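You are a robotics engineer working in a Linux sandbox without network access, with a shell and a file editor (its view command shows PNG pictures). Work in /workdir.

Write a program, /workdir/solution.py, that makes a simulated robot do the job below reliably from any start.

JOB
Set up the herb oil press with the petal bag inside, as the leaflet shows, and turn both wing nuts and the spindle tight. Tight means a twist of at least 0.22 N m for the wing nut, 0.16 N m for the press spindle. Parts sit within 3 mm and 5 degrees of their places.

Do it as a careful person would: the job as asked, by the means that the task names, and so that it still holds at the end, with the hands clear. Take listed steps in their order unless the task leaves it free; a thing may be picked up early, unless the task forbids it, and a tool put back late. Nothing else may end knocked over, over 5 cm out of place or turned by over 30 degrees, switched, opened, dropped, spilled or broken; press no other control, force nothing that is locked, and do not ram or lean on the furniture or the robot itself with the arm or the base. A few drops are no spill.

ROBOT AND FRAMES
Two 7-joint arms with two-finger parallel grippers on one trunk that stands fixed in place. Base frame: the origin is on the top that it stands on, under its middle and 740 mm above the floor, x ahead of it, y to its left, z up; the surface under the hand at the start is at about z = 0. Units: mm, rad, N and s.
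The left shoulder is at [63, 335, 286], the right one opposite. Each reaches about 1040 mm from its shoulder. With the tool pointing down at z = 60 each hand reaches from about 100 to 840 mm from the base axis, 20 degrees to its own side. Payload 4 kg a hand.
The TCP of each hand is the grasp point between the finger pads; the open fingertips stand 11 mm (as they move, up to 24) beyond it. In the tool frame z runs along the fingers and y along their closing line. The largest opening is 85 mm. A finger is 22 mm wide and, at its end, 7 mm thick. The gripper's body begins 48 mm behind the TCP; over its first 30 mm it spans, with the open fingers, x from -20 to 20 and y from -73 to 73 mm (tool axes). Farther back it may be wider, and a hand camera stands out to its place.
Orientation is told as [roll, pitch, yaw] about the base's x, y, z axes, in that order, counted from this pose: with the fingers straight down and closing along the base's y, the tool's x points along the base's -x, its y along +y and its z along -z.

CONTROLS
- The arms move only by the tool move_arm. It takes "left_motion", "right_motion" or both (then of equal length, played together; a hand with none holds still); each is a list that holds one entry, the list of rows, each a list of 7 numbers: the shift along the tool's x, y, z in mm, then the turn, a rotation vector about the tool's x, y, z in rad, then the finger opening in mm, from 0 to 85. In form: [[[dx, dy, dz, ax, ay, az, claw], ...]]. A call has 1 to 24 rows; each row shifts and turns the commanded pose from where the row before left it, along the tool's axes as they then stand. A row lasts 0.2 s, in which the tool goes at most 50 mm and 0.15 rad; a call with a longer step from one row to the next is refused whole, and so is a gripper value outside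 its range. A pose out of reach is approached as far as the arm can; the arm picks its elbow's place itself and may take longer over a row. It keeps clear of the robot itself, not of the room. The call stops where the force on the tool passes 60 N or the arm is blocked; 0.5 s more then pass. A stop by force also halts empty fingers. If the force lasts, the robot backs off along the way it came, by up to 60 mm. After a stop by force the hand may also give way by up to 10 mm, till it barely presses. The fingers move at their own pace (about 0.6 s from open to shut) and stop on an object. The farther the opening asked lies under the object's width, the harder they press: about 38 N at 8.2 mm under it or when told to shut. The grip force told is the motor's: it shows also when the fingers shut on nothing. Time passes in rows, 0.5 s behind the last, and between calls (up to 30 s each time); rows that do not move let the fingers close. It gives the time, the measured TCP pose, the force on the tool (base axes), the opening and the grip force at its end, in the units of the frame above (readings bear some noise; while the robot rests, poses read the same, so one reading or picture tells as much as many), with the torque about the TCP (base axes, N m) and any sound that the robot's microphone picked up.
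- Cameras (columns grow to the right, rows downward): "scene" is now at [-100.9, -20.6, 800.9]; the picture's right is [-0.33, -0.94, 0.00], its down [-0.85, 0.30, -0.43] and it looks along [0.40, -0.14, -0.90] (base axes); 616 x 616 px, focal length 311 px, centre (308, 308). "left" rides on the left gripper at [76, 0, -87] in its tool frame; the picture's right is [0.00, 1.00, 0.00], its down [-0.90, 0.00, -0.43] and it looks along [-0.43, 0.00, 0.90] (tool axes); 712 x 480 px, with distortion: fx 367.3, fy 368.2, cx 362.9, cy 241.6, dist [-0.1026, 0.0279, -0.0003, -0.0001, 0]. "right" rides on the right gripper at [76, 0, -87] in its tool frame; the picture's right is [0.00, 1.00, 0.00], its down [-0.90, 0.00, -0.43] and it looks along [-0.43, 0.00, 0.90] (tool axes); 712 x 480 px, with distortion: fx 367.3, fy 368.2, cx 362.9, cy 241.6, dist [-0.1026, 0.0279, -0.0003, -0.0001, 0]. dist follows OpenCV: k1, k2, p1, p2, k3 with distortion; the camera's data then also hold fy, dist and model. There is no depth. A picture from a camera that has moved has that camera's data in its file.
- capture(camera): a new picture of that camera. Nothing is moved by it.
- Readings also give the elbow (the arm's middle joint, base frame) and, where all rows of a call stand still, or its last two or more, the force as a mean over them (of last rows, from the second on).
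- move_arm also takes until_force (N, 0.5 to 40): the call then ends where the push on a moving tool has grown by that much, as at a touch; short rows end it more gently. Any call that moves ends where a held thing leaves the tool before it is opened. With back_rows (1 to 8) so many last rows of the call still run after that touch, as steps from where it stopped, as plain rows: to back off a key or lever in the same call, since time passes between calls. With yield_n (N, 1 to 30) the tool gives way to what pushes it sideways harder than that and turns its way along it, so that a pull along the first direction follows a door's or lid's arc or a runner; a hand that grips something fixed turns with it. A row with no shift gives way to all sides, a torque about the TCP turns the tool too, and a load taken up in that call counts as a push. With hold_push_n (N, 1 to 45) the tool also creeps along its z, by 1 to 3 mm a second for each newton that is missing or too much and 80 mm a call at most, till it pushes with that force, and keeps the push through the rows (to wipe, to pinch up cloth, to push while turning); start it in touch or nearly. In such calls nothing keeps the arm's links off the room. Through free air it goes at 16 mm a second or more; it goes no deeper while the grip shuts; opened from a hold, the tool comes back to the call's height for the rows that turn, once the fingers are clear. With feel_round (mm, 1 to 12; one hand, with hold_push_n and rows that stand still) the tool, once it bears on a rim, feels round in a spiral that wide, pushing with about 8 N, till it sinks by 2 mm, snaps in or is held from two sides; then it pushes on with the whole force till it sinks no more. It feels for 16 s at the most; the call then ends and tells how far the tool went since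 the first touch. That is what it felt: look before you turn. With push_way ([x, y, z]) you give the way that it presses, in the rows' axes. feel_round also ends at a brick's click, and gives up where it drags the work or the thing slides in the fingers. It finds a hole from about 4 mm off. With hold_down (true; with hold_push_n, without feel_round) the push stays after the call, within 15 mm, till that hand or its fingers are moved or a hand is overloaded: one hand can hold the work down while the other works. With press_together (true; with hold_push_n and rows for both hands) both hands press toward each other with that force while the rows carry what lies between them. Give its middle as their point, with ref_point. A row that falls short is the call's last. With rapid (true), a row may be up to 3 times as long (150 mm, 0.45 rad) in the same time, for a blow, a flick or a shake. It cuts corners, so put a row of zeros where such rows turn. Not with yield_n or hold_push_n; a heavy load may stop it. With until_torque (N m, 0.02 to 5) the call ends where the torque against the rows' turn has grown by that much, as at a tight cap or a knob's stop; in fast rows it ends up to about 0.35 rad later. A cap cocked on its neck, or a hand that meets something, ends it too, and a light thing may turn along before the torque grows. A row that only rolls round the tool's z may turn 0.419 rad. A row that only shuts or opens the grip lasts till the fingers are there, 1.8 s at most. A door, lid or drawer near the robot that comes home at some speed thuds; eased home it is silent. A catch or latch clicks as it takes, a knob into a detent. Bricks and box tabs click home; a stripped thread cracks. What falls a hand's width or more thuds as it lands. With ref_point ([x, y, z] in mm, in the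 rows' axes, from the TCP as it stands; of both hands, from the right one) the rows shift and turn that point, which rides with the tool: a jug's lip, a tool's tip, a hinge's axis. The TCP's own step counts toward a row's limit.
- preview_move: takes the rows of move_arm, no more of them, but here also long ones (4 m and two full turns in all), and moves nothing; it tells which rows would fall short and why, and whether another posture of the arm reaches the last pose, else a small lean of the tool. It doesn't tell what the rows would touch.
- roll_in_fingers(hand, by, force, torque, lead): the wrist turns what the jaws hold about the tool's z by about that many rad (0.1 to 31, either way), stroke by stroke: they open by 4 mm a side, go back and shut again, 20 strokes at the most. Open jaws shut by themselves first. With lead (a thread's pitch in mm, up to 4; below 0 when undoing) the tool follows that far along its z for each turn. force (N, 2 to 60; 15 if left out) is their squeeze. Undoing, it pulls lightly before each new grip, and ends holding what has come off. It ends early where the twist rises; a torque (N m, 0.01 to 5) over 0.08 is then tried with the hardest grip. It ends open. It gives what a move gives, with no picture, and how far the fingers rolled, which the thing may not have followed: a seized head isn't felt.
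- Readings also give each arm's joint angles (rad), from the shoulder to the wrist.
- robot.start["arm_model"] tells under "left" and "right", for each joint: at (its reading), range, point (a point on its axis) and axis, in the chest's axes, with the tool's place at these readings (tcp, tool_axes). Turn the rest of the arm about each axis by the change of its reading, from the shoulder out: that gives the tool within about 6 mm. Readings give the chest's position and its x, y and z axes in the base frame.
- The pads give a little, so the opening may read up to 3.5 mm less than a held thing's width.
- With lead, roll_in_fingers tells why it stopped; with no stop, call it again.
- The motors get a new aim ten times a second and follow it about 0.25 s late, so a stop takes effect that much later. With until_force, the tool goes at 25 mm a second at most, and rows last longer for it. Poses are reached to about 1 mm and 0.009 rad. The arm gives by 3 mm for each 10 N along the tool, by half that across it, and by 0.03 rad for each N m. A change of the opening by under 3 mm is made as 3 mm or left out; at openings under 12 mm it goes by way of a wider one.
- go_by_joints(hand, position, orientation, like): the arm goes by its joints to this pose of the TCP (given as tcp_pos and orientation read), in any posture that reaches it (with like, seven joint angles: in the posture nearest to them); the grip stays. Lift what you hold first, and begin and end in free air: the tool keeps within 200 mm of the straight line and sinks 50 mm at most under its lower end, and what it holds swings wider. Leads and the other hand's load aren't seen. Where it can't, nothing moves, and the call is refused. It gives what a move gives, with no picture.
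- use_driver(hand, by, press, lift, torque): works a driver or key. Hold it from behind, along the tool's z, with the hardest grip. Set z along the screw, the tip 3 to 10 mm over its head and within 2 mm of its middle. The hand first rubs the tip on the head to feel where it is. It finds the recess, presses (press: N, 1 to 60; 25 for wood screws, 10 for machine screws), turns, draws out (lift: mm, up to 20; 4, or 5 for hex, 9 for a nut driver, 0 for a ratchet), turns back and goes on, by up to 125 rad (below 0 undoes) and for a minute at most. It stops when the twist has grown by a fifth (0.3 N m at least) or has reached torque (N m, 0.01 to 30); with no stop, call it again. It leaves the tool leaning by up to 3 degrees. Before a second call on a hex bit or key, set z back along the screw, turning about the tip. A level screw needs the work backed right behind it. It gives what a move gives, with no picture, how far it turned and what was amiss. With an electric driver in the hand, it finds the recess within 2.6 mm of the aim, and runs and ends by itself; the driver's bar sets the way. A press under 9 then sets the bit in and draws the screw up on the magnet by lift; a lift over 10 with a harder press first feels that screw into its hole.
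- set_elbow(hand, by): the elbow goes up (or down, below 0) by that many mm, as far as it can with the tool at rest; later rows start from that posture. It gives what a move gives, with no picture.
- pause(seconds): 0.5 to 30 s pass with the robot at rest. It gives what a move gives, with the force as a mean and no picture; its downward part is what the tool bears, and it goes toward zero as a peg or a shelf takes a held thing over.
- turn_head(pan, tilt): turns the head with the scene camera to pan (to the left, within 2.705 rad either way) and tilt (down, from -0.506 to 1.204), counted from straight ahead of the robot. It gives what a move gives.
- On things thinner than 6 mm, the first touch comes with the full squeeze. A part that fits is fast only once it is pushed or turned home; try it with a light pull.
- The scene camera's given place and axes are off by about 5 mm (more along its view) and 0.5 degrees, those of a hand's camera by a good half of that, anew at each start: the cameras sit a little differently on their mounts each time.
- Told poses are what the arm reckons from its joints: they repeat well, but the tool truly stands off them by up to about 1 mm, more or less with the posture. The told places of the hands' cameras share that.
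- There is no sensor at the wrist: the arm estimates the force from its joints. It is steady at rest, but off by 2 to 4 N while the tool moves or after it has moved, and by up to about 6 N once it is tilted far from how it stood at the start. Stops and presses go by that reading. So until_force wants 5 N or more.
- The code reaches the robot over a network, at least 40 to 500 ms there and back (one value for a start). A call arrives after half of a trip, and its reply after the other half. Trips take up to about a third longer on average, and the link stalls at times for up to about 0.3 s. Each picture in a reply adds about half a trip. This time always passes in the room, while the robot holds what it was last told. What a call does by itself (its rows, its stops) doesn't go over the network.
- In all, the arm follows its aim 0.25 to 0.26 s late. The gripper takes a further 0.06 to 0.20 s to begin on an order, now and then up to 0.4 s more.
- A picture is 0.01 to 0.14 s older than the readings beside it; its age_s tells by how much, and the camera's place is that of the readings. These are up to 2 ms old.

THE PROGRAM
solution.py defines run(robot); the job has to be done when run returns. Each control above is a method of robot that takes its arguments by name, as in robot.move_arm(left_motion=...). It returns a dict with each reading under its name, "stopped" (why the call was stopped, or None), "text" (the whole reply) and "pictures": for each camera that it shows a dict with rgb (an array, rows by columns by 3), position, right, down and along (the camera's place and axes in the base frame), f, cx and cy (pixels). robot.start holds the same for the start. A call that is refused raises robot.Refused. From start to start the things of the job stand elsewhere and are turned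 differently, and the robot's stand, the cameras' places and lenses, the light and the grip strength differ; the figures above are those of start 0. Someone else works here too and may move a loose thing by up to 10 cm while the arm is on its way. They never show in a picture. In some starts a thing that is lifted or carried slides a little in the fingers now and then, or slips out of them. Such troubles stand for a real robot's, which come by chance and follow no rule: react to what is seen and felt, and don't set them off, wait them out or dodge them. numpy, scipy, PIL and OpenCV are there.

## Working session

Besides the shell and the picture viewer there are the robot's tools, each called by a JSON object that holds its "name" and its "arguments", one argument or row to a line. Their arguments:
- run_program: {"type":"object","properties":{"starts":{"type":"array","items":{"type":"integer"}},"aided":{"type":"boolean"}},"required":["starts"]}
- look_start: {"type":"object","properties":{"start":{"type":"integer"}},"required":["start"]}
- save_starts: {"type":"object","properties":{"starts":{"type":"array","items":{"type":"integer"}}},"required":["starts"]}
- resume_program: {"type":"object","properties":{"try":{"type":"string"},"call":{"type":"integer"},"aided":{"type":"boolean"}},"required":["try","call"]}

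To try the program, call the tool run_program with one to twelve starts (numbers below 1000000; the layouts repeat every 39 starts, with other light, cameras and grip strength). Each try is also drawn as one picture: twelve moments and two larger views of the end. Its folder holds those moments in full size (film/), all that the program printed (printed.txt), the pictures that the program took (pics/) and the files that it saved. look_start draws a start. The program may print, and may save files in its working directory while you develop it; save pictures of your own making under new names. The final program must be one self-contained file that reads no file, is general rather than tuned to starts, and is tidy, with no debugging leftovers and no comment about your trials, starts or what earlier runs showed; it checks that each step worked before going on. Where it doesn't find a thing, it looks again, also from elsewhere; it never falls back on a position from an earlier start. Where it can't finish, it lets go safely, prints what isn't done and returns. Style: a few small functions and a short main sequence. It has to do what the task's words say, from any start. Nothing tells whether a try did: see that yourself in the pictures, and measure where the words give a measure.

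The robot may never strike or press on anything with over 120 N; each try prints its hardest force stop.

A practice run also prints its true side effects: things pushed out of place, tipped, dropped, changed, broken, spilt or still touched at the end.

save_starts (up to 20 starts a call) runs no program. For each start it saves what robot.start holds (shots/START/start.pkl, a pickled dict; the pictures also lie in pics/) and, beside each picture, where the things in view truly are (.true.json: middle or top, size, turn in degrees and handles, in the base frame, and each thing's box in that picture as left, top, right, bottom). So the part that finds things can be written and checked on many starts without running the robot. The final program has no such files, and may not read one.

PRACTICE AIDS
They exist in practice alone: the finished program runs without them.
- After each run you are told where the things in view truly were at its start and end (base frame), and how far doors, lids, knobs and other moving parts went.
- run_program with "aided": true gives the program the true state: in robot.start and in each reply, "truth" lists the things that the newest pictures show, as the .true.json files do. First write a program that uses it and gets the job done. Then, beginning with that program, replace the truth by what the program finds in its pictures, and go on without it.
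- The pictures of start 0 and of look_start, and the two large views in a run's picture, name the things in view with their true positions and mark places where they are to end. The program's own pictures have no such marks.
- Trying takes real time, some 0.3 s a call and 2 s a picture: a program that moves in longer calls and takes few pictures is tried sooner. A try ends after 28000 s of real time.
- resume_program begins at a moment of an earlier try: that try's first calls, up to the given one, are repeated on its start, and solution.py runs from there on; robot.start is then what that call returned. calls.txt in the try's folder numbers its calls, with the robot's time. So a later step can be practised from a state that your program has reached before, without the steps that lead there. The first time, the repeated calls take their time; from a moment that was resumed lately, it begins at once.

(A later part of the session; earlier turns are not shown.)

```bash
cd /workdir && ls -la . src dev && cat src/01_shapes.py
```

```text
.:
total 80
drwxr-xr-x  9 agent agent  4096 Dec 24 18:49 .
drwxr-xr-x 22 root  root   4096 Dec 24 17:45 ..
drwxr-xr-x  3 agent agent  4096 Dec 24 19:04 dev
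drwxr-xr-x  2 agent agent  4096 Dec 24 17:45 pics
-rwxr-xr-x  1 agent agent   178 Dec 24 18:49 pr.sh
drwxr-xr-x 17 agent agent  4096 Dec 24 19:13 runs
drwxr-xr-x 41 agent agent  4096 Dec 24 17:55 shots
-rw-r--r--  1 agent agent 29594 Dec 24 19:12 solution.py
drwxr-xr-x  2 agent agent  4096 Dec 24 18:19 src
drwxr-xr-x  3 agent agent  4096 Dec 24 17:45 start0
-rw-r--r--  1 agent agent   584 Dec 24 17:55 tab.py
drwxr-xr-x  2 agent agent  4096 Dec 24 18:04 v

dev:
total 60
drwxr-xr-x 3 agent agent 4096 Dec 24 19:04 .
drwxr-xr-x 9 agent agent 4096 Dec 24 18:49 ..
drwxr-xr-x 2 agent agent 4096 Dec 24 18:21 __pycache__
-rw-r--r-- 1 agent agent 1496 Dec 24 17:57 base0.py
-rw-r--r-- 1 agent agent 4309 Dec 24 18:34 exp1.py
-rw-r--r-- 1 agent agent 1227 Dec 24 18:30 exp2.py
-rw-r--r-- 1 agent agent 5720 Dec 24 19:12 exp3.py
-rw-r--r-- 1 agent agent  808 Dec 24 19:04 exp4.py
-rw-r--r-- 1 agent agent 5133 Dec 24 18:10 geo.py
-rw-r--r-- 1 agent agent 1949 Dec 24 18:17 harness.py
-rw-r--r-- 1 agent agent 1273 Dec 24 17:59 kin0.py
-rw-r--r-- 1 agent agent  707 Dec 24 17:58 mont.py

src:
total 36
drwxr-xr-x 2 agent agent 4096 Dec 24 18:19 .
drwxr-xr-x 9 agent agent 4096 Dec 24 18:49 ..
-rw-r--r-- 1 agent agent 7901 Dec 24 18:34 01_shapes.py
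-rw-r--r-- 1 agent agent 6226 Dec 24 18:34 02_arm.py
-rw-r--r-- 1 agent agent 9747 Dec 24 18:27 04_plan.py
"""Sets up the herb oil press as its leaflet shows, then turns both wing nuts and the spindle tight.

Every thing is a small solid model.  The models are fitted to the cameras' pictures, and grasps and
paths are planned among them.  Units are mm, rad, N and N m; a pose is a 4 x 4 matrix in the base frame.
"""
from dataclasses import dataclass, field
from itertools import product

import cv2
import numpy as np
from scipy import ndimage
from scipy.spatial.transform import Rotation

X, Y, Z = np.eye(3)


class Trouble(Exception):
    """A step did not go as planned."""


# ---------------------------------------------------------------- poses

def pose(at=(0, 0, 0), turn=(0, 0, 0)):
    """The pose with this place and this rotation vector (or matrix)."""
    result = np.eye(4)
    turn = np.asarray(turn, float)
    result[:3, :3] = turn if turn.ndim == 2 else cv2.Rodrigues(turn)[0]
    result[:3, 3] = at
    return result


def moved(frame, points):
    """Points of a frame (or of many frames) in the axes that the frame is given in."""
    return np.asarray(points) @ np.swapaxes(frame[..., :3, :3], -1, -2) + frame[..., None, :3, 3]


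def rotation(frame):
    return Rotation.from_matrix(frame[..., :3, :3]).as_rotvec()


def unit(vectors):
    return vectors / (np.linalg.norm(vectors, axis=-1, keepdims=True) + 1e-12)


def apart(a, b):
    return float(np.linalg.norm(a[:3, 3] - b[:3, 3]))


def lean(frame):
    """The angle between a frame's z axis and the vertical, whichever way it points."""
    return np.arccos(np.clip(np.abs(frame[..., 2, 2]), 0, 1))


def raised(frame, by):
    return pose(by * Z) @ frame


inverse = np.linalg.inv


# ---------------------------------------------------------------- solid models

class Prism:
    """A convex outline, or a circle with a bore, drawn out along z."""

    def __init__(self, low, high, radius=0, bore=0, outline=None, frame=None, colour=None):
        self.low, self.high, self.radius, self.bore, self.colour = low, high, radius, bore, colour
        self.frame = pose() if frame is None else frame
        self.round = outline is None
        self.outline = polygon(radius, 28) if self.round else np.array(outline, float)
        sides = unit(np.roll(self.outline, -1, axis=0) - self.outline)
        self.normals = np.c_[sides[:, 1], -sides[:, 0]]
        self.offsets = (self.normals * self.outline).sum(1)
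        self.corners = moved(self.frame, [(*xy, z) for z in (low, high) for xy in self.outline])

    def distance(self, points):
        local = (points - self.frame[:3, 3]) @ self.frame[:3, :3]
        if self.round:
            reach = np.hypot(local[..., 0], local[..., 1])
            side = np.maximum(reach - self.radius, self.bore - reach) if self.bore else reach - self.radius
        else:
            side = (local[..., :2] @ self.normals.T - self.offsets).max(-1)
        end = np.maximum(self.low - local[..., 2], local[..., 2] - self.high)
        return np.where((side > 0) & (end > 0), np.hypot(side, end), np.maximum(side, end))


def polygon(radius, count):
    angles = np.arange(count) * 2 * np.pi / count
    return radius * np.c_[np.cos(angles), np.sin(angles)]


def block(length, width, low, high, x=0, y=0, colour=None):
    outline = np.array([(-1, -1), (1, -1), (1, 1), (-1, 1)]) * (length / 2, width / 2)
    return Prism(low, high, outline=outline + (x, y), colour=colour)


def rod(radius, low, high, x=0, y=0, bore=0, colour=None):
    return Prism(low, high, radius, bore, frame=pose((x, y, 0)), colour=colour)


def upright(outline, thickness, yaw=0.0, colour=None):
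    """An outline in the x-z plane, drawn out along y."""
    return Prism(-thickness / 2, thickness / 2, outline=outline, colour=colour,
                 frame=pose(turn=yaw * Z) @ pose(turn=np.pi / 2 * X))


POST_X, POST_TOP, SHOULDER_TOP, PLATE_TOP, BOARD_TOP = 70, 140, 62, 12, 9
HOLDER = pose((85, 40, BOARD_TOP))
WING = [(7, 2.5), (21, 9), (21, 20), (18, 23), (14, 23), (7, 12)]
SHAPES = {
    "base": [block(180, 120, 0, PLATE_TOP, colour="green"), rod(51, PLATE_TOP, 17, bore=46),
             *(rod(9, PLATE_TOP, SHOULDER_TOP, x) for x in (-POST_X, POST_X)),
             *(rod(4, SHOULDER_TOP, POST_TOP - 0.5, x) for x in (-POST_X, POST_X))],
    "dish": [rod(45, 0, 26, bore=42, colour="white"), rod(42, 0, 3, colour="white"), rod(23, 3, 9, colour="white")],
    "cylinder": [rod(29, 0, 64, bore=26, colour="steel")],
    "bag": [rod(22.5, 2, 34, colour="orange"), rod(18, 0, 36, colour="orange")],
    "piston": [rod(25, 0, 10, colour="brown"), rod(10, 10, 46, colour="brown")],
    "sleeve": [rod(9, 0, 50, bore=4.5, colour="black")],
    "crossbar": [block(172, 30, 0, 14, colour="green")],
    "nut": [rod(9, 0, 12, bore=4.3, colour="brass"), *(upright(WING, 4, yaw, "brass") for yaw in (0, np.pi))],
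    "spindle": [rod(6, 0, 56), rod(10, 56, 64, colour="black"),
                Prism(64, 82, outline=polygon(23.5, 6), colour="black"), rod(17, 82, 84, colour="black")],
    "board": [block(270, 240, 0, BOARD_TOP, colour="board")],
    "holder": [rod(16, 0, 28, bore=6.8)],
    "pegs": [*(rod(3.5, BOARD_TOP, 23, x, 75) for x in (-75, 0)),
             *(block(10, 60, BOARD_TOP, 17, x, -80) for x in (-40, 40))],
    "column": [rod(55, 0, 330)],
    "leaflet": [upright([(-96.5, 0), (96.5, 0), (0, 265)], 420)],
}


@dataclass(eq=False)
class Thing:
    kind: str
    pose: np.ndarray
    fitted: bool = False

    @property
    def prisms(self):
        return SHAPES[self.kind]

    @property
    def corners(self):
        return np.vstack([prism.corners for prism in self.prisms])

    @property
    def middle(self):
        corners = self.corners
        return moved(self.pose, [(corners.min(0) + corners.max(0)) / 2])[0]

    def distance(self, points, within=40.0):
        """How far points are from the solid (negative inside); exact only up to `within`."""
        local = (points - self.pose[:3, 3]) @ self.pose[:3, :3]
        result = np.full(local.shape[:-1], within)
        for prism in self.prisms:
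            near = ((local > prism.corners.min(0) - within) & (local < prism.corners.max(0) + within)).all(-1)
            if near.any():
                result[near] = np.minimum(result[near], prism.distance(local[near]))
        return result


def distance(things, points, within=40.0):
    result = np.full(np.shape(points)[:-1], within)
    for thing in things:
        result = np.minimum(result, thing.distance(points, within))
    return result


def fingertip(opening):
    """How far the fingertips stand beyond the TCP; the fingers swing on links 57 mm long."""
    return np.sqrt(57.0 ** 2 - (opening / 2 - 5.3) ** 2) - 32.6


def hand_spheres(opening):
    """The hand as rows of x, y, z and radius in the tool frame; the finger pads are bare points."""
    tip, y = fingertip(opening), opening / 2
    finger = [(x, y + out, tip - back, 0) for x in np.linspace(-11, 11, 7) for out in (0, 6.5)
              for back in (0, 4, 8, 13, 19, 25, 31, 37) if abs(x) == 11 or back == 0 or out == 0 and x == 0]
    finger += [(x, y + 9, tip - back, 3.5) for x in (-4, 4) for back in (10, 16, 22, 28, 34, 40)]
    finger += [(x, y + out, tip - back, 7) for x in (-9, 0, 9) for out, back in ((7, 45), (16, 49), (25, 52))]
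    knuckle = np.array([56 + 0.08 * opening, -62 - 0.27 * opening])
    finger += [(x, *(share * knuckle + (1 - share) * np.array([y + 25, tip - 52])), 9)
               for x in (-7, 7) for share in (0.33, 0.67, 1)]
    body = [(x, side, -64, 16) for x in (-6, 6) for side in (-18, 0, 18)] + [(0, side, -85, 22) for side in (-22, 22)]
    body += [(0, 0, z, 44) for z in range(-120, -330, -35)]
    body += [(-42, side, z, 16) for side in (-8, 8) for z in (-93, -109)]
    body += [(79, 0, -98, 22), (52, 0, -113, 12)] + [(60, side, -152, 24) for side in (-28, 0, 28)]
    return np.array(finger + [(x, -side, z, r) for x, side, z, r in finger] + body)
```

```bash
cd /workdir && cat src/02_arm.py src/04_plan.py
```

```text
# ---------------------------------------------------------------- the arms

UPPER_ARM, FOREARM, HAND_LENGTH = 420.8, 314.3, 309.5
DOWN = pose(turn=np.pi * Y)
JOINT_LIMITS = np.array([(-2.2, 2.2), (-1.2, 1.6), (0.35, 2.47), (-1.5, 1.5), (0.3, 1.92), (-2.85, 2.85)])
WIDE_OPEN = 85


def line(a, b, step=45.0, turn_step=0.14):
    """Poses along the straight way from a to b, without a."""
    turn = rotation(inverse(a) @ b)
    count = int(max(1, np.ceil(apart(a, b) / step), np.ceil(np.linalg.norm(turn) / turn_step)))
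    return [pose(a[:3, 3] + share * (b[:3, 3] - a[:3, 3]), a[:3, :3] @ pose(turn=share * turn)[:3, :3])
            for share in np.arange(1, count + 1) / count]


class Arm:
    """One arm.  It is planned for as a six-joint arm whose elbow stays up."""

    def __init__(self, robot, name):
        self.robot, self.name = robot, name
        self.shoulder = np.add(robot.start["chest position"], robot.start["arm_model"][name]["point"][1])
        self.side = np.sign(self.shoulder[1])
        self.reading = robot.start
        self.opening = WIDE_OPEN

    def read(self, what):
        return np.array(self.reading[f"{self.name}_{what}"], float)

    @property
    def tool(self):
        return pose(self.read("tcp_pos"), Rotation.from_euler("xyz", self.read("orientation")).as_matrix()) @ DOWN

    def joints(self, tools):
        """Swing, shoulder, elbow and three wrist angles for tool poses."""
        wrist = tools[..., :3, 3] - HAND_LENGTH * tools[..., :3, 2] - self.shoulder
        swing = np.arctan2(wrist[..., 1], wrist[..., 0])
        elbow = np.arccos(np.clip(((wrist ** 2).sum(-1) - UPPER_ARM ** 2 - FOREARM ** 2)
                                  / (2 * UPPER_ARM * FOREARM), -1, 1))
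        shoulder = (np.arctan2(np.hypot(wrist[..., 0], wrist[..., 1]), wrist[..., 2])
                    - np.arctan2(FOREARM * np.sin(elbow), UPPER_ARM + FOREARM * np.cos(elbow)))
        forearm = Rotation.from_euler("ZY", np.c_[swing.ravel(), (shoulder + elbow).ravel()]).inv().as_matrix()
        rest = forearm.reshape(swing.shape + (3, 3)) @ tools[..., :3, :3] * (-1, -1, 1)
        return np.stack([swing, shoulder, elbow, np.arctan2(rest[..., 1, 2], rest[..., 0, 2]),
                         np.arccos(np.clip(rest[..., 2, 2], -1, 1)), np.arctan2(rest[..., 2, 1], -rest[..., 2, 0])], -1)

    def present_joints(self):
        """The joints of the present pose, with the roll on the side of its range where the wrist truly is."""
        joints = self.joints(self.tool)
        joints[5] += 2 * np.pi * np.round((self.side * self.read("joint angles")[6] - joints[5]) / (2 * np.pi))
        return joints

    def reaches(self, tools):
        joints = self.joints(tools)
        return ((joints > JOINT_LIMITS[:, 0]) & (joints < JOINT_LIMITS[:, 1])).all(-1)

    def links(self, joints):
        """The elbow's and the wrist's place."""
        def along(angle):
            return np.stack([np.sin(angle) * np.cos(joints[..., 0]), np.sin(angle) * np.sin(joints[..., 0]),
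                             np.cos(angle)], -1)
        elbow = self.shoulder + UPPER_ARM * along(joints[..., 1])
        return elbow, elbow + FOREARM * along(joints[..., 1] + joints[..., 2])

    def tool_at(self, joints):
        turn = (Rotation.from_euler("ZY", (joints[0], joints[1] + joints[2]))
                * Rotation.from_euler("ZYZ", joints[3:] + (0, 0, np.pi))).as_matrix()
        return pose(self.links(joints)[1] + HAND_LENGTH * turn[:, 2], turn)

    def swing(self, start, end):
        """Poses along the way on which all joints turn evenly, in steps that fit a row."""
        fine = np.array([self.tool_at(start + share * (end - start)) for share in np.linspace(0, 1, 21)])
        steps = inverse(fine[:-1]) @ fine[1:]
        rows = np.maximum(np.linalg.norm(steps[:, :3, 3], axis=1) / 45, np.linalg.norm(rotation(steps), axis=1) / 0.135)
        rows = np.r_[0, np.cumsum(rows + 1e-9)]
        shares = np.interp(np.linspace(0, rows[-1], int(rows[-1]) + 2)[1:], rows, np.linspace(0, 1, 21))
        return [self.tool_at(start + share * (end - start)) for share in shares]

    def rows(self, tools):
        tools = np.array([self.tool, *tools])
        steps = inverse(tools[:-1]) @ tools[1:]
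        return np.c_[steps[:, :3, 3], rotation(steps), np.full(len(steps), self.opening)].tolist()

    def call(self, control, **arguments):
        self.reading = getattr(self.robot, control)(**arguments)
        return self.reading["stopped"]

    def move(self, tools, **how):
        """Takes the tool through these poses; gives the reason if that was cut short."""
        for first in range(0, len(tools), 24):
            stopped = self.call("move_arm", **{f"{self.name}_motion": [self.rows(tools[first:first + 24])]}, **how)
            if stopped:
                return stopped
        return None

    def follow(self, tools):
        """Moves through free air."""
        stopped = self.move(tools)
        if stopped or apart(self.tool, tools[-1]) > 12:
            raise Trouble(f"the {self.name} arm did not get through: {stopped or 'it fell short'}")

    def straight(self, goal, step=30.0):
        self.follow(line(self.tool, goal, step))

    def settle(self, goal, tip=(0, 0, 0)):
        """Brings a point of the tool as near to its place at a goal as the arm can; it moves in whole millimetres."""
        self.straight(goal, 15)
        for _ in range(2):
            off = (moved(goal, [tip]) - moved(self.tool, [tip]))[0]
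            if np.abs(off * (1, 1, 0.7)).max() > 0.6:
                self.follow([pose(np.round(off)) @ self.tool])

    def grip(self, opening):
        self.opening = float(np.clip(opening, 0, WIDE_OPEN))
        self.move([self.tool])
        return float(self.read("opening"))

    def would_follow(self, tools):
        reply = self.robot.preview_move(**{f"{self.name}_motion": [self.rows(tools)]})
        return f"{self.name} hand would fall short" not in reply

    def raise_elbow(self):
        """Brings the elbow back up if it has wandered to a side."""
        off = np.linalg.norm(self.links(self.joints(self.tool))[0] - self.read("elbow"))
        if off > 60:
            self.call("set_elbow", hand=self.name, by=float(off))


# ---------------------------------------------------------------- the room, and ways through it

@dataclass
class Room:
    things: list = field(default_factory=list)
    back: float = 640.0
    right: float = -600.0
    left: float = 600.0

    def all(self, *kinds):
        return [thing for thing in self.things if thing.kind in kinds]

    def ground(self, points, margin=0.0):
        """The height of the table or board under points, with the boards grown by a margin."""
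        height = np.zeros(np.shape(points)[:-1])
        for board in self.all("board"):
            local = (points - board.pose[:3, 3]) @ board.pose[:3, :3]
            height[(np.abs(local[..., :2]) < board.corners.max(0)[:2] + margin).all(-1)] = BOARD_TOP
        return height

    def gaps(self, arm, tools, spheres, without=()):
        """For each tool pose, the gap of the spheres and the forearm to the things, and to the ground."""
        elbow, wrist = arm.links(arm.joints(tools))
        forearm = np.stack([wrist + share * (elbow - wrist) for share in (0.15, 0.35, 0.6, 1)], -2)
        points = np.concatenate([moved(tools, spheres[:, :3]), forearm], -2)
        radii = np.r_[spheres[:, 3], [48] * 4]
        things = [thing for thing in self.things if thing.kind != "board" and thing not in without]
        walls = np.minimum(self.back - points[..., 0], np.minimum(points[..., 1] - self.right, self.left - points[..., 1]))
        gap = (np.minimum(distance(things, points, 75.0), walls) - radii).min(-1)
        return np.minimum(gap, 25), (points[..., 2] - radii - self.ground(points, 3)).min(-1)

    def way(self, arm, goal, load=None):
        """Poses from the arm's tool to a goal: directly, or by the lowest detour upward that is clear."""
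        spheres, without = hand_spheres(arm.opening), ()
        if load:
            carried = moved(inverse(load.grasp), load.thing.corners)
            spheres, without = np.r_[spheres, np.c_[carried, np.ones(len(carried))]], (load.thing,)
        ends = np.array([arm.tool, goal])
        wanted = min(20, np.min(self.gaps(arm, ends, spheres, without)) - 1.5)
        for margin, height in product((20, 10, 3), range(int(ends[:, 2, 3].min()) - 1, 480, 30)):
            start, end = (raised(tool, max(0, height - tool[2, 3])) for tool in ends)
            first = arm.joints(start)
            first[5] += 2 * np.pi * np.round((arm.present_joints()[5] - first[5]) / (2 * np.pi))
            across = arm.swing(first, arm.joints(end))
            tools = line(ends[0], start)[:99 * (apart(ends[0], start) > 0)] + across + line(end, goal)[:99 * (apart(end, goal) > 0)]
            fine = np.array([step for a, b in zip([arm.tool] + tools, tools) for step in line(a, b, 9, 0.05)])
            gaps = np.minimum(*self.gaps(arm, fine, spheres, without))
            from_ends = np.linalg.norm(fine[:, None, :3, 3] - ends[:, :3, 3], axis=-1).min(1)
            if (gaps >= np.minimum(margin, wanted + 0.15 * from_ends)).all():
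                return tools
        raise Trouble(f"the {arm.name} arm has no clear way")


# ---------------------------------------------------------------- grasps

@dataclass
class Hold:
    """Where the pads may take a part: how wide it is there, and between which heights on its axis."""
    width: float
    low: float
    high: float
    bearings: tuple = ()      # the closing line's angles about the axis; any angle if there are none
    aside: float = 0.0        # how far from the axis the pads meet, along the closing line
    along: float = 0.0        # the same across the closing line
    squeeze: float = 10.0     # how far under the width the fingers are told to go
    steepest: float = 0.55    # the largest angle of the tool to the axis with which the part is fitted


ACROSS = (np.pi / 2, -np.pi / 2)
HOLDS = {
    "dish": [Hold(4.5, 9, 26, aside=42.8, steepest=0.3)],
    "cylinder": [Hold(58, 30, 64)],
    "bag": [Hold(46, 21, 33, squeeze=5, steepest=0.3)],
    "piston": [Hold(20, 16, 46)],
    "sleeve": [Hold(18, 15, 50)],
    "crossbar": [Hold(30, 1, 14, ACROSS, along=along, steepest=0.3) for along in (0, -30, 30)],
    "nut": [Hold(18, 2, 12, ACROSS, steepest=0), Hold(42, 9, 20, (0, np.pi), steepest=-1)],
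    "spindle": [Hold(41, 64, 82, tuple(np.pi / 6 + np.arange(6) * np.pi / 3), steepest=0),
                Hold(46, 64, 82, steepest=-1)],
}
REVERSIBLE = ("cylinder", "bag", "sleeve", "crossbar")


@dataclass
class Load:
    """A planned or present grasp: `grasp` is the tool's pose in the thing's frame."""
    arm: Arm
    thing: Thing
    hold: Hold
    grasp: np.ndarray
    opening: float = 0.0


def turned_over(thing):
    return thing.pose @ pose(thing.corners[:, 2].max() * Z, np.pi * X)


def grasps(thing, hold):
    """Tool poses in the thing's frame, and a cost for each that grows as the pads cover less of the hold."""
    level = np.arctan2(thing.pose[2, 0], -thing.pose[2, 1]) if lean(thing.pose) > 0.1 else 0.0
    bearings = hold.bearings or level + np.arange(24) * np.pi / 12
    if hold.steepest < 0 and lean(thing.pose) > 0.6:
        bearings = [angle for angle in (level, level + np.pi)
                    if not hold.bearings or np.cos(angle - np.array(hold.bearings)).max() > 0.8]
    held = np.linspace(hold.low, hold.high, 20)[:, None] * Z
    tip, tools, costs = fingertip(hold.width), [], []
    for pitch, height, depth in product(np.radians(np.arange(-90, 91, 7.5)), np.linspace(hold.low, hold.high, 5),
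                                        (-2, 0, 1, 2, 4, 8)):
        tool = pose(height * Z, pitch * Y) @ DOWN @ pose((depth - tip) * Z)
        local = moved(inverse(tool), held)
        covered = ((np.abs(local[:, 0]) < 10) & (local[:, 2] < tip - 1) & (local[:, 2] > tip - 34)).mean()
        length = covered * (hold.high - hold.low)
        if length >= 6:
            tools.append(pose((hold.along, hold.aside, 0)) @ tool)
            beyond = max(0, tip - local[0, 2] - 2)
            costs.append(4 * (1 - min(length, 18) / min(hold.high - hold.low, 18)) + abs(depth - 4) / 50 + beyond / 4)
    turns = np.array([pose(turn=(bearing - np.pi / 2) * Z) for bearing in bearings]).reshape(-1, 1, 4, 4)
    return (turns @ np.array(tools)).reshape(-1, 4, 4), np.tile(costs, len(turns))


def crowding(gap):
    """The cost of a narrow gap."""
    return np.where(gap < 1.5, np.inf, 8 * np.clip(1 - gap / 10, 0, 1) ** 2)


def effort(arm, tools, joints):
    """The cost of turning the arm from these joints to tool poses; infinite where it does not reach."""
    turns = np.abs(arm.joints(tools) - joints) @ (1, 0.3, 0.3, 0.3, 0.3, 0.4)
    return np.where(arm.reaches(tools) & (tools[..., 2, 2] < -0.3), turns + 3 * lean(tools) ** 2, np.inf)


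def backed(tools, by):
    return tools @ pose(-by * Z)


def pick_options(room, arms, thing, direct):
    """Grasps that an arm can take the thing with, as (cost, load), the best first."""
    options = []
    for arm, hold, frame in product(arms, HOLDS[thing.kind], (thing.pose, turned_over(thing))[:1 + (thing.kind in REVERSIBLE)]):
        seen = Thing(thing.kind, frame)
        local, costs = grasps(seen, hold)
        tools, steep = frame @ local, np.arccos(np.clip(-local[:, 2, 2], -1, 1))
        costs = costs + effort(arm, tools, arm.present_joints()) + 3 * steep ** 2 + abs(hold.along) / 20
        usable = np.isfinite(costs) & (steep <= (hold.steepest + 1e-3 if direct else 1.6)) & arm.reaches(backed(tools, 45))
        shut = hand_spheres(hold.width)
        tips = moved(tools, shut[shut[:, 3] == 0, :3])
        floor = (tips[..., 2] - room.ground(tips, 3)).min(-1)
        costs = costs + np.clip(2 - floor, 0, 2) * (0.5 if thing.kind != "nut" else 0)
        order = [i for i in np.argsort(costs) if usable[i] and floor[i] > 0][:150]
        for gap in (16, 8):
            opening = min(WIDE_OPEN, hold.width + gap)
            spheres = hand_spheres(opening)
            sweep = np.array([backed(tools[order], by) for by in (0, 8, 18, 30, 45)])
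            clear, above = room.gaps(arm, sweep, spheres, (thing,)) if order else (np.zeros((1, 0)),) * 2
            own = (seen.distance(moved(sweep, spheres[:, :3]), 50.0) - spheres[:, 3]).min((0, 2)) if order else []
            total = costs[order] + crowding(clear.min(0)) + crowding(2.5 * np.array(own)) + (gap < 16) + np.where(above.min(0) > 0, 0, np.inf)
            options += [(cost, Load(arm, thing, hold, inverse(thing.pose) @ frame @ local[i], opening))
                        for cost, i in zip(total, order) if np.isfinite(cost)]
    return sorted(options, key=lambda option: option[0])


def right_side_up(load):
    """The load with its thing's frame turned over, if the hand holds it by what counted as its foot."""
    if load.thing.kind in REVERSIBLE and moved(load.grasp, [-100 * Z])[0, 2] < load.thing.corners[:, 2].max() / 2:
        flip = inverse(load.thing.pose) @ turned_over(load.thing)
        load.thing.pose, load.grasp = load.thing.pose @ flip, inverse(flip) @ load.grasp
    return load


def best_place(room, load, places, costs, rise):
    """Of poses for the held thing, the one that the arm brings it to best, and its cost."""
    arm, tools = load.arm, places @ load.grasp
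    costs = costs + effort(arm, tools, arm.joints(load.thing.pose @ load.grasp))
    order = [i for i in np.argsort(costs) if np.isfinite(costs[i]) and arm.reaches(raised(tools[i], rise))][:80]
    if not order:
        return None, np.inf
    sweep = np.array([raised(tools[order], by) for by in np.linspace(0, rise, 5)])
    shut, opened = (room.gaps(arm, sweep, hand_spheres(load.hold.width + gap), (load.thing,)) for gap in (0, 10))
    total = costs[order] + crowding(np.min([*shut, *opened], axis=(0, 1)))
    return places[order[np.argmin(total)]], total.min()
```

```bash
cd /workdir && cat dev/exp1.py dev/exp3.py dev/harness.py dev/mont.py pr.sh
```

```text
import sys; sys.path.insert(0,'/workdir/dev')
from harness import Log
def park(arm):
    arm.straight(raised(arm.tool,max(1,420-arm.tool[2,3])))
    goal=pose((330,arm.side*400,400),np.pi/2*Z*arm.side*-1)@DOWN if False else pose((330,arm.side*400,400),np.pi*Z)@DOWN
    j=arm.joints(goal); s=arm.side
    like=[-s*j[0],j[1],0,j[2],s*j[3],j[4],s*j[5]]
    arm.call('go_by_joints',hand=arm.name,position=goal[:3,3].tolist(),orientation=Rotation.from_matrix((goal@inverse(DOWN))[:3,:3]).as_euler('xyz').tolist(),like=[float(v) for v in like])
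    return goal
def room35(robot):
    room=Room(right=-698,left=502)
    add=lambda k,p,yaw=0,turn=None: room.things.append(Thing(k,pose(p,np.radians(yaw)*Z if turn is None else turn)))
    add('base',(238,-98,0),90); add('dish',(211.6,147.3,9)); add('cylinder',(219.7,247.3,9)); add('bag',(381,135,9))
    add('piston',(418-6.7,226,29-22),turn=0.297*Y); add('crossbar',(273,-458,17)); add('sleeve',(287,-415.6,9)); add('sleeve',(351,-265,9))
    add('nut',(188,-378,9)); add('nut',(273,-378,9)); add('spindle',(358,-338,9)); add('board',(273,-378,0)); add('board',(271,188,0),1)
    add('pegs',(273,-378,0)); add('holder',(358,-338,9)); add('leaflet',(525,-98,0),-1); add('column',(60,330,0)); add('column',(60,-330,0)); add('column',(0,0,0))
    return room
def spins(p,n=24): return np.array([p@pose(turn=a*Z) for a in np.arange(n)*2*np.pi/n])
def plan(room,arms,thing,places,direct=True,rise=40):
    t=time.time(); opts=pick_options(room,arms,thing,direct); best=(np.inf,None,None)
    for c,load in opts[:60]:
        if c>best[0]: break
        p,c2=best_place(room,load,places,np.zeros(len(places)),rise)
        if c+c2<best[0]: best=(c+c2,load,p)
    print('plan',thing.kind,len(opts),round(best[0],1),best[1] and (best[1].arm.name,best[1].hold.width,best[1].opening,np.round(best[1].grasp[:3,2:].T,2).tolist()),round(time.time()-t,1)); return best[1:]
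def pick(room,load):
    arm=load.arm; tool=load.thing.pose@load.grasp; arm.opening=load.opening
    arm.follow(room.way(arm,backed(tool,45))); arm.settle(tool)
    w=arm.grip(load.hold.width-load.hold.squeeze)
    err=inverse(tool)@arm.tool; print('pick err',err[:3,3])
    if load.thing.kind!='dish': load.grasp=load.grasp@pose(err[:3,3]*(1,0,1))
    arm.straight(raised(arm.tool,45),15)
def release(load,extra=10):
    arm=load.arm; load.thing.pose=arm.tool@inverse(load.grasp); arm.grip(load.hold.width+extra); arm.straight(backed(arm.tool,45),15)
def lower(room,load,place,entry):
    arm=load.arm; tool=place@load.grasp
    arm.follow(room.way(arm,raised(tool,entry+25),load)); arm.settle(raised(tool,entry+4),inverse(load.grasp)[:3,3])
    st=arm.move(line(arm.tool,raised(tool,-3),3 if entry<60 else 5),until_force=6)
    print('lowered',load.thing.kind,(arm.tool@inverse(load.grasp))[:3,3]-place[:3,3],st)
    if arm.tool[2,3]-tool[2,3]>3 and load.thing.kind not in ('dish','nut','spindle'):
        arm.move([arm.tool]*2,hold_push_n=8,feel_round=3,push_way=(arm.tool[:3,:3].T@-Z).tolist())
        print('felt',(arm.tool@inverse(load.grasp))[:3,3]-place[:3,3])
        st=arm.move(line(arm.tool,raised(tool,-3),3),until_force=6)
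import time
def run(robot):
    np.set_printoptions(precision=2,suppress=True,linewidth=200)
    robot=Log(robot); room=room35(robot); arms=[Arm(robot,h) for h in ('left','right')]
    homes=[park(a) for a in arms]; base=room.all('base')[0].pose
    def do(kind,i,places,entry,arms,direct=True,keep=False):
        th=room.all(kind)[i]; load,p=plan(room,arms,th,places,direct); pick(room,load); print(robot.true(kind)); lower(room,load,p,entry)
        if keep: return load
        release(load); print(robot.true(kind)); robot.capture(camera=load.arm.name)
    do('dish',0,spins(base@pose(12*Z)),5,arms[:1])
    do('cylinder',0,spins(base@pose(16*Z)),23,arms[:1])
    do('bag',0,spins(base@pose(65*Z)),16,arms[:1]); room.all('bag')[0].pose=base@pose(21*Z)
    do('piston',0,spins(base@pose(57*Z)),22,arms[:1])
    arms[0].follow(room.way(arms[0],homes[0]))
    do('sleeve',0,spins(base@pose((70,0,62))),80,arms[1:])
    do('sleeve',1,spins(base@pose((-70,0,62))),80,arms[1:])
    do('crossbar',0,spins(base@pose((0,0,112)),2),30,arms[1:])
    do('nut',0,spins(pose((370,-470,9))),2,arms[1:],False)
    do('nut',0,spins(base@pose((70,0,126))),16,arms[1:],True,True)
import sys; sys.path.insert(0,'/workdir/dev')
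from harness import Log
def park(arm):
    arm.straight(raised(arm.tool,max(1,420-arm.tool[2,3])))
    goal=pose((330,arm.side*400,400),np.pi/2*Z*arm.side*-1)@DOWN if False else pose((330,arm.side*400,400),np.pi*Z)@DOWN
    j=arm.joints(goal); s=arm.side
    like=[-s*j[0],j[1],0,j[2],s*j[3],j[4],s*j[5]]
    arm.call('go_by_joints',hand=arm.name,position=goal[:3,3].tolist(),orientation=Rotation.from_matrix((goal@inverse(DOWN))[:3,:3]).as_euler('xyz').tolist(),like=[float(v) for v in like])
    return goal
def room35(robot):
    room=Room(right=-698,left=502)
    add=lambda k,p,yaw=0,turn=None: room.things.append(Thing(k,pose(p,np.radians(yaw)*Z if turn is None else turn)))
    add('base',(238,-98,0),90); add('dish',(211.6,147.3,9)); add('cylinder',(219.7,247.3,9)); add('bag',(381,135,9))
    add('piston',(418-6.7,226,29-22),turn=0.297*Y); add('crossbar',(273,-458,17)); add('sleeve',(287,-415.6,9)); add('sleeve',(351,-265,9))
    add('nut',(188,-378,9)); add('nut',(273,-378,9)); add('spindle',(358,-338,9)); add('board',(273,-378,0)); add('board',(271,188,0),1)
    add('pegs',(273,-378,0)); add('holder',(358,-338,9)); add('leaflet',(525,-98,0),-1); add('column',(60,330,0)); add('column',(60,-330,0)); add('column',(0,0,0))
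    return room
def spins(p,n=24): return np.array([p@pose(turn=a*Z) for a in np.arange(n)*2*np.pi/n])
def plan(room,arms,thing,places,direct=True,rise=40):
    t=time.time(); opts=pick_options(room,arms,thing,direct); best=(np.inf,None,None)
    for c,load in opts[:60]:
        if c>best[0]: break
        p,c2=best_place(room,load,places,np.zeros(len(places)),rise)
        if c+c2<best[0]: best=(c+c2,load,p)
    print('plan',thing.kind,len(opts),round(best[0],1),best[1] and (best[1].arm.name,best[1].hold.width,best[1].opening,np.round(best[1].grasp[:3,2:].T,2).tolist()),round(time.time()-t,1)); return best[1:]
def pick(room,load):
    arm=load.arm; tool=load.thing.pose@load.grasp; arm.opening=load.opening
    arm.follow(room.way(arm,backed(tool,45))); arm.settle(tool)
    w=arm.grip(load.hold.width-load.hold.squeeze)
    err=inverse(tool)@arm.tool; print('pick err',err[:3,3])
    if load.thing.kind!='dish': load.grasp=load.grasp@pose(err[:3,3]*(1,0,1))
    arm.straight(raised(arm.tool,45),15)
def release(load,extra=10):
    arm=load.arm; load.thing.pose=arm.tool@inverse(load.grasp); arm.grip(load.hold.width+extra); arm.straight(backed(arm.tool,45),15)
def lower(room,load,place,entry):
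    arm=load.arm; tool=place@load.grasp
    arm.follow(room.way(arm,raised(tool,entry+25),load)); arm.settle(raised(tool,entry+4),inverse(load.grasp)[:3,3])
    st=arm.move(line(arm.tool,raised(tool,-3),3 if entry<60 else 5),until_force=6)
    print('lowered',load.thing.kind,(arm.tool@inverse(load.grasp))[:3,3]-place[:3,3],st)
    if arm.tool[2,3]-tool[2,3]>3 and load.thing.kind not in ('dish','nut','spindle'):
        arm.move([arm.tool]*2,hold_push_n=8,feel_round=3,push_way=(arm.tool[:3,:3].T@-Z).tolist())
        print('felt',(arm.tool@inverse(load.grasp))[:3,3]-place[:3,3])
        st=arm.move(line(arm.tool,raised(tool,-3),3),until_force=6)
import time
import pickle
def run(robot):
    np.set_printoptions(precision=2,suppress=True,linewidth=200)
    s0=pickle.load(open('/workdir/shots/35/start.pkl','rb')); robot=Log(robot); robot.start={**s0,**robot.start}
    room=room35(robot); base=room.all('base')[0].pose; arm=Arm(robot,'right'); arm.opening=0; arms=[None,arm]
    for k,i,p in [('dish',0,(0,0,12)),('cylinder',0,(0,0,16)),('bag',0,(0,0,22)),('piston',0,(0,0,58)),('sleeve',0,(70,0,61)),('sleeve',1,(-70,0,61)),('crossbar',0,(0,0,111)),('nut',0,(70,0,125))]: room.all(k)[i].pose=base@pose(p)
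    def do(kind,i,places,entry,arms,direct=True,keep=False):
        th=room.all(kind)[i]; load,p=plan(room,arms,th,places,direct); pick(room,load); print(robot.true(kind)); lower(room,load,p,entry)
        if keep: return load
        release(load); print(robot.true(kind))
    def rolls(angle,op,step=0.41):
        n=int(np.ceil(abs(angle)/step)); return [[0,0,0,0,0,angle/n,op]]*n
    def screw(first):
        arm.call('move_arm',right_motion=[[[0,0,1.0,0,0,0,8]]+rolls(first,8)]); print(robot.true('nut'))
        arm.call('move_arm',right_motion=[[[0,0,0,0,0,0,48],[0,0,0,0,0,0,48]]+rolls(-np.pi+0.5,48)+[[0,0,0,0,0,0,21]]])
        for i in range(16):
            st=arm.call('move_arm',right_motion=[rolls(np.pi,21)],until_torque=0.33); print(robot.true('nut'),robot.true('base'))
            if st: break
            arm.call('move_arm',right_motion=[rolls(-np.pi,48)+[[0,0,0,0,0,0,21]]])
        for i in range(10):
            arm.call('move_arm',right_motion=[rolls(0.08,21)]); print(robot.true('nut'),robot.true('base'),arm.read('torque'))
            if abs(arm.read('torque')[2])>0.5: break
        robot.pause(seconds=1)
        arm.call('move_arm',right_motion=[rolls(-0.5,34)]); arm.opening=34; arm.straight(raised(arm.tool,50)); print(robot.true('nut'))
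    screw(1.3)
    do('nut',1,spins(pose((370,-470,9))),2,arms[1:],False)
    do('nut',1,spins(base@pose((-70,0,126))),16,arms[1:],True,True)
    screw(1.3); room.all('nut')[1].pose=base@pose((-70,0,125))
    robot.capture(camera='right')
    do('spindle',0,spins(base@pose((0,0,110))),15,arms[1:],True,True)
    robot.capture(camera='right')
    for i in range(8):
        st=arm.call('roll_in_fingers',hand='right',by=12.5,force=10,torque=0.25,lead=1.75); print(robot.true('spindle'),robot.true('base'),robot.true('piston'))
        print(arm.reading['text'][arm.reading['text'].index('head pan'):])
        if st: break
    robot.capture(camera='right')
    arm.opening=60; arm.straight(raised(arm.tool,60)); robot.capture(camera='right')
"""dev only: wraps the robot, logs calls and truth"""
import time,pickle,numpy as np
class Log:
    def __init__(s,robot):
        s.r=robot; s.start=robot.start; s.Refused=robot.Refused; s.n=0; s.t0=time.time(); s.truth=robot.start.get('truth'); s.f=open('log.pkl','wb'); s.last=robot.start
        pickle.dump(('start',{},{k:v for k,v in robot.start.items() if k!='pictures'}),s.f)
    def __getattr__(s,name):
        def f(**k):
            s.n+=1; t=time.time()
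            try: r=getattr(s.r,name)(**k)
            except s.Refused as e: print(f'  #{s.n} {name} REFUSED {e}'); raise
            if r.get('truth'): s.truth=r['truth']
            pickle.dump((name,k,{a:(b if a!='pictures' else {c:{x:y for x,y in p.items() if x!='rgb'} for c,p in b.items()}) for a,b in r.items()}),s.f); s.f.flush()
            h=k.get('hand') or ('left' if 'left_motion' in k else 'right')
            if 'time_s' in r:
                s.last=r; rows=k.get(h+'_motion'); opt={a:(np.round(b,2).tolist() if not isinstance(b,str) else b) for a,b in k.items() if 'motion' not in a and a!='hand'}
                extra={a:b for a,b in r.items() if not a.startswith(('left','right','chest','head','time','text','truth','pictures','stopped'))}
                print(f"  #{s.n} t{r['time_s']} {h[0]} {name if name!='move_arm' else len(rows[0])} {opt or ''} p{r[h+'_tcp_pos']} o{r[h+'_orientation']} F{r[h+'_force']} Tz{r[h+'_torque'][2]} op{rows[0][-1][6] if rows else ''}/{r[h+'_opening']} g{r[h+'_grasp_force']} q{np.round(r[h+'_joint angles'],1).tolist()} {r['stopped'] or ''} {extra or ''} [{time.time()-t:.1f}|{time.time()-s.t0:.0f}]".replace(', ',','),flush=True)
            else: print(f"  #{s.n} {name} {k.get('camera','')} {r['text'][:200] if name!='capture' else ''} [{time.time()-t:.1f}]",flush=True)
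            return r
        return f
    def true(s,word):
        return [(t['centre'],t['yaw'],t['tilt']) for t in s.truth or [] if word in t['name']]
import sys,cv2,numpy as np
# usage: mont.py out cols scale [rot] files...
out,cols,sc=sys.argv[1],int(sys.argv[2]),float(sys.argv[3]); fs=sys.argv[4:]
rot=fs[0]=='rot'
if rot: fs=fs[1:]
ims=[]
for f in fs:
    im=cv2.imread(f)
    if rot: im=im[::-1,::-1].copy()
    im=cv2.resize(im,None,fx=sc,fy=sc,interpolation=cv2.INTER_CUBIC if sc>1 else cv2.INTER_AREA)
    cv2.putText(im,f.split('/')[-1][:-4],(4,14),0,0.5,(0,0,255),1); ims.append(im)
H=max(i.shape[0] for i in ims);W=max(i.shape[1] for i in ims)
ims=[cv2.copyMakeBorder(i,0,H-i.shape[0],0,W-i.shape[1],0) for i in ims]
while len(ims)%cols: ims.append(ims[0]*0)
cv2.imwrite(out,np.vstack([np.hstack(ims[i:i+cols]) for i in range(0,len(ims),cols)]))
#!/bin/bash
# pr.sh run [width]
cat runs/$1*/printed.txt | sed 's/stopped in row \([0-9]*\).*force on the tool changed.*as far along as the tool got/STOP\1/' | cut -c1-${2:-260}
```

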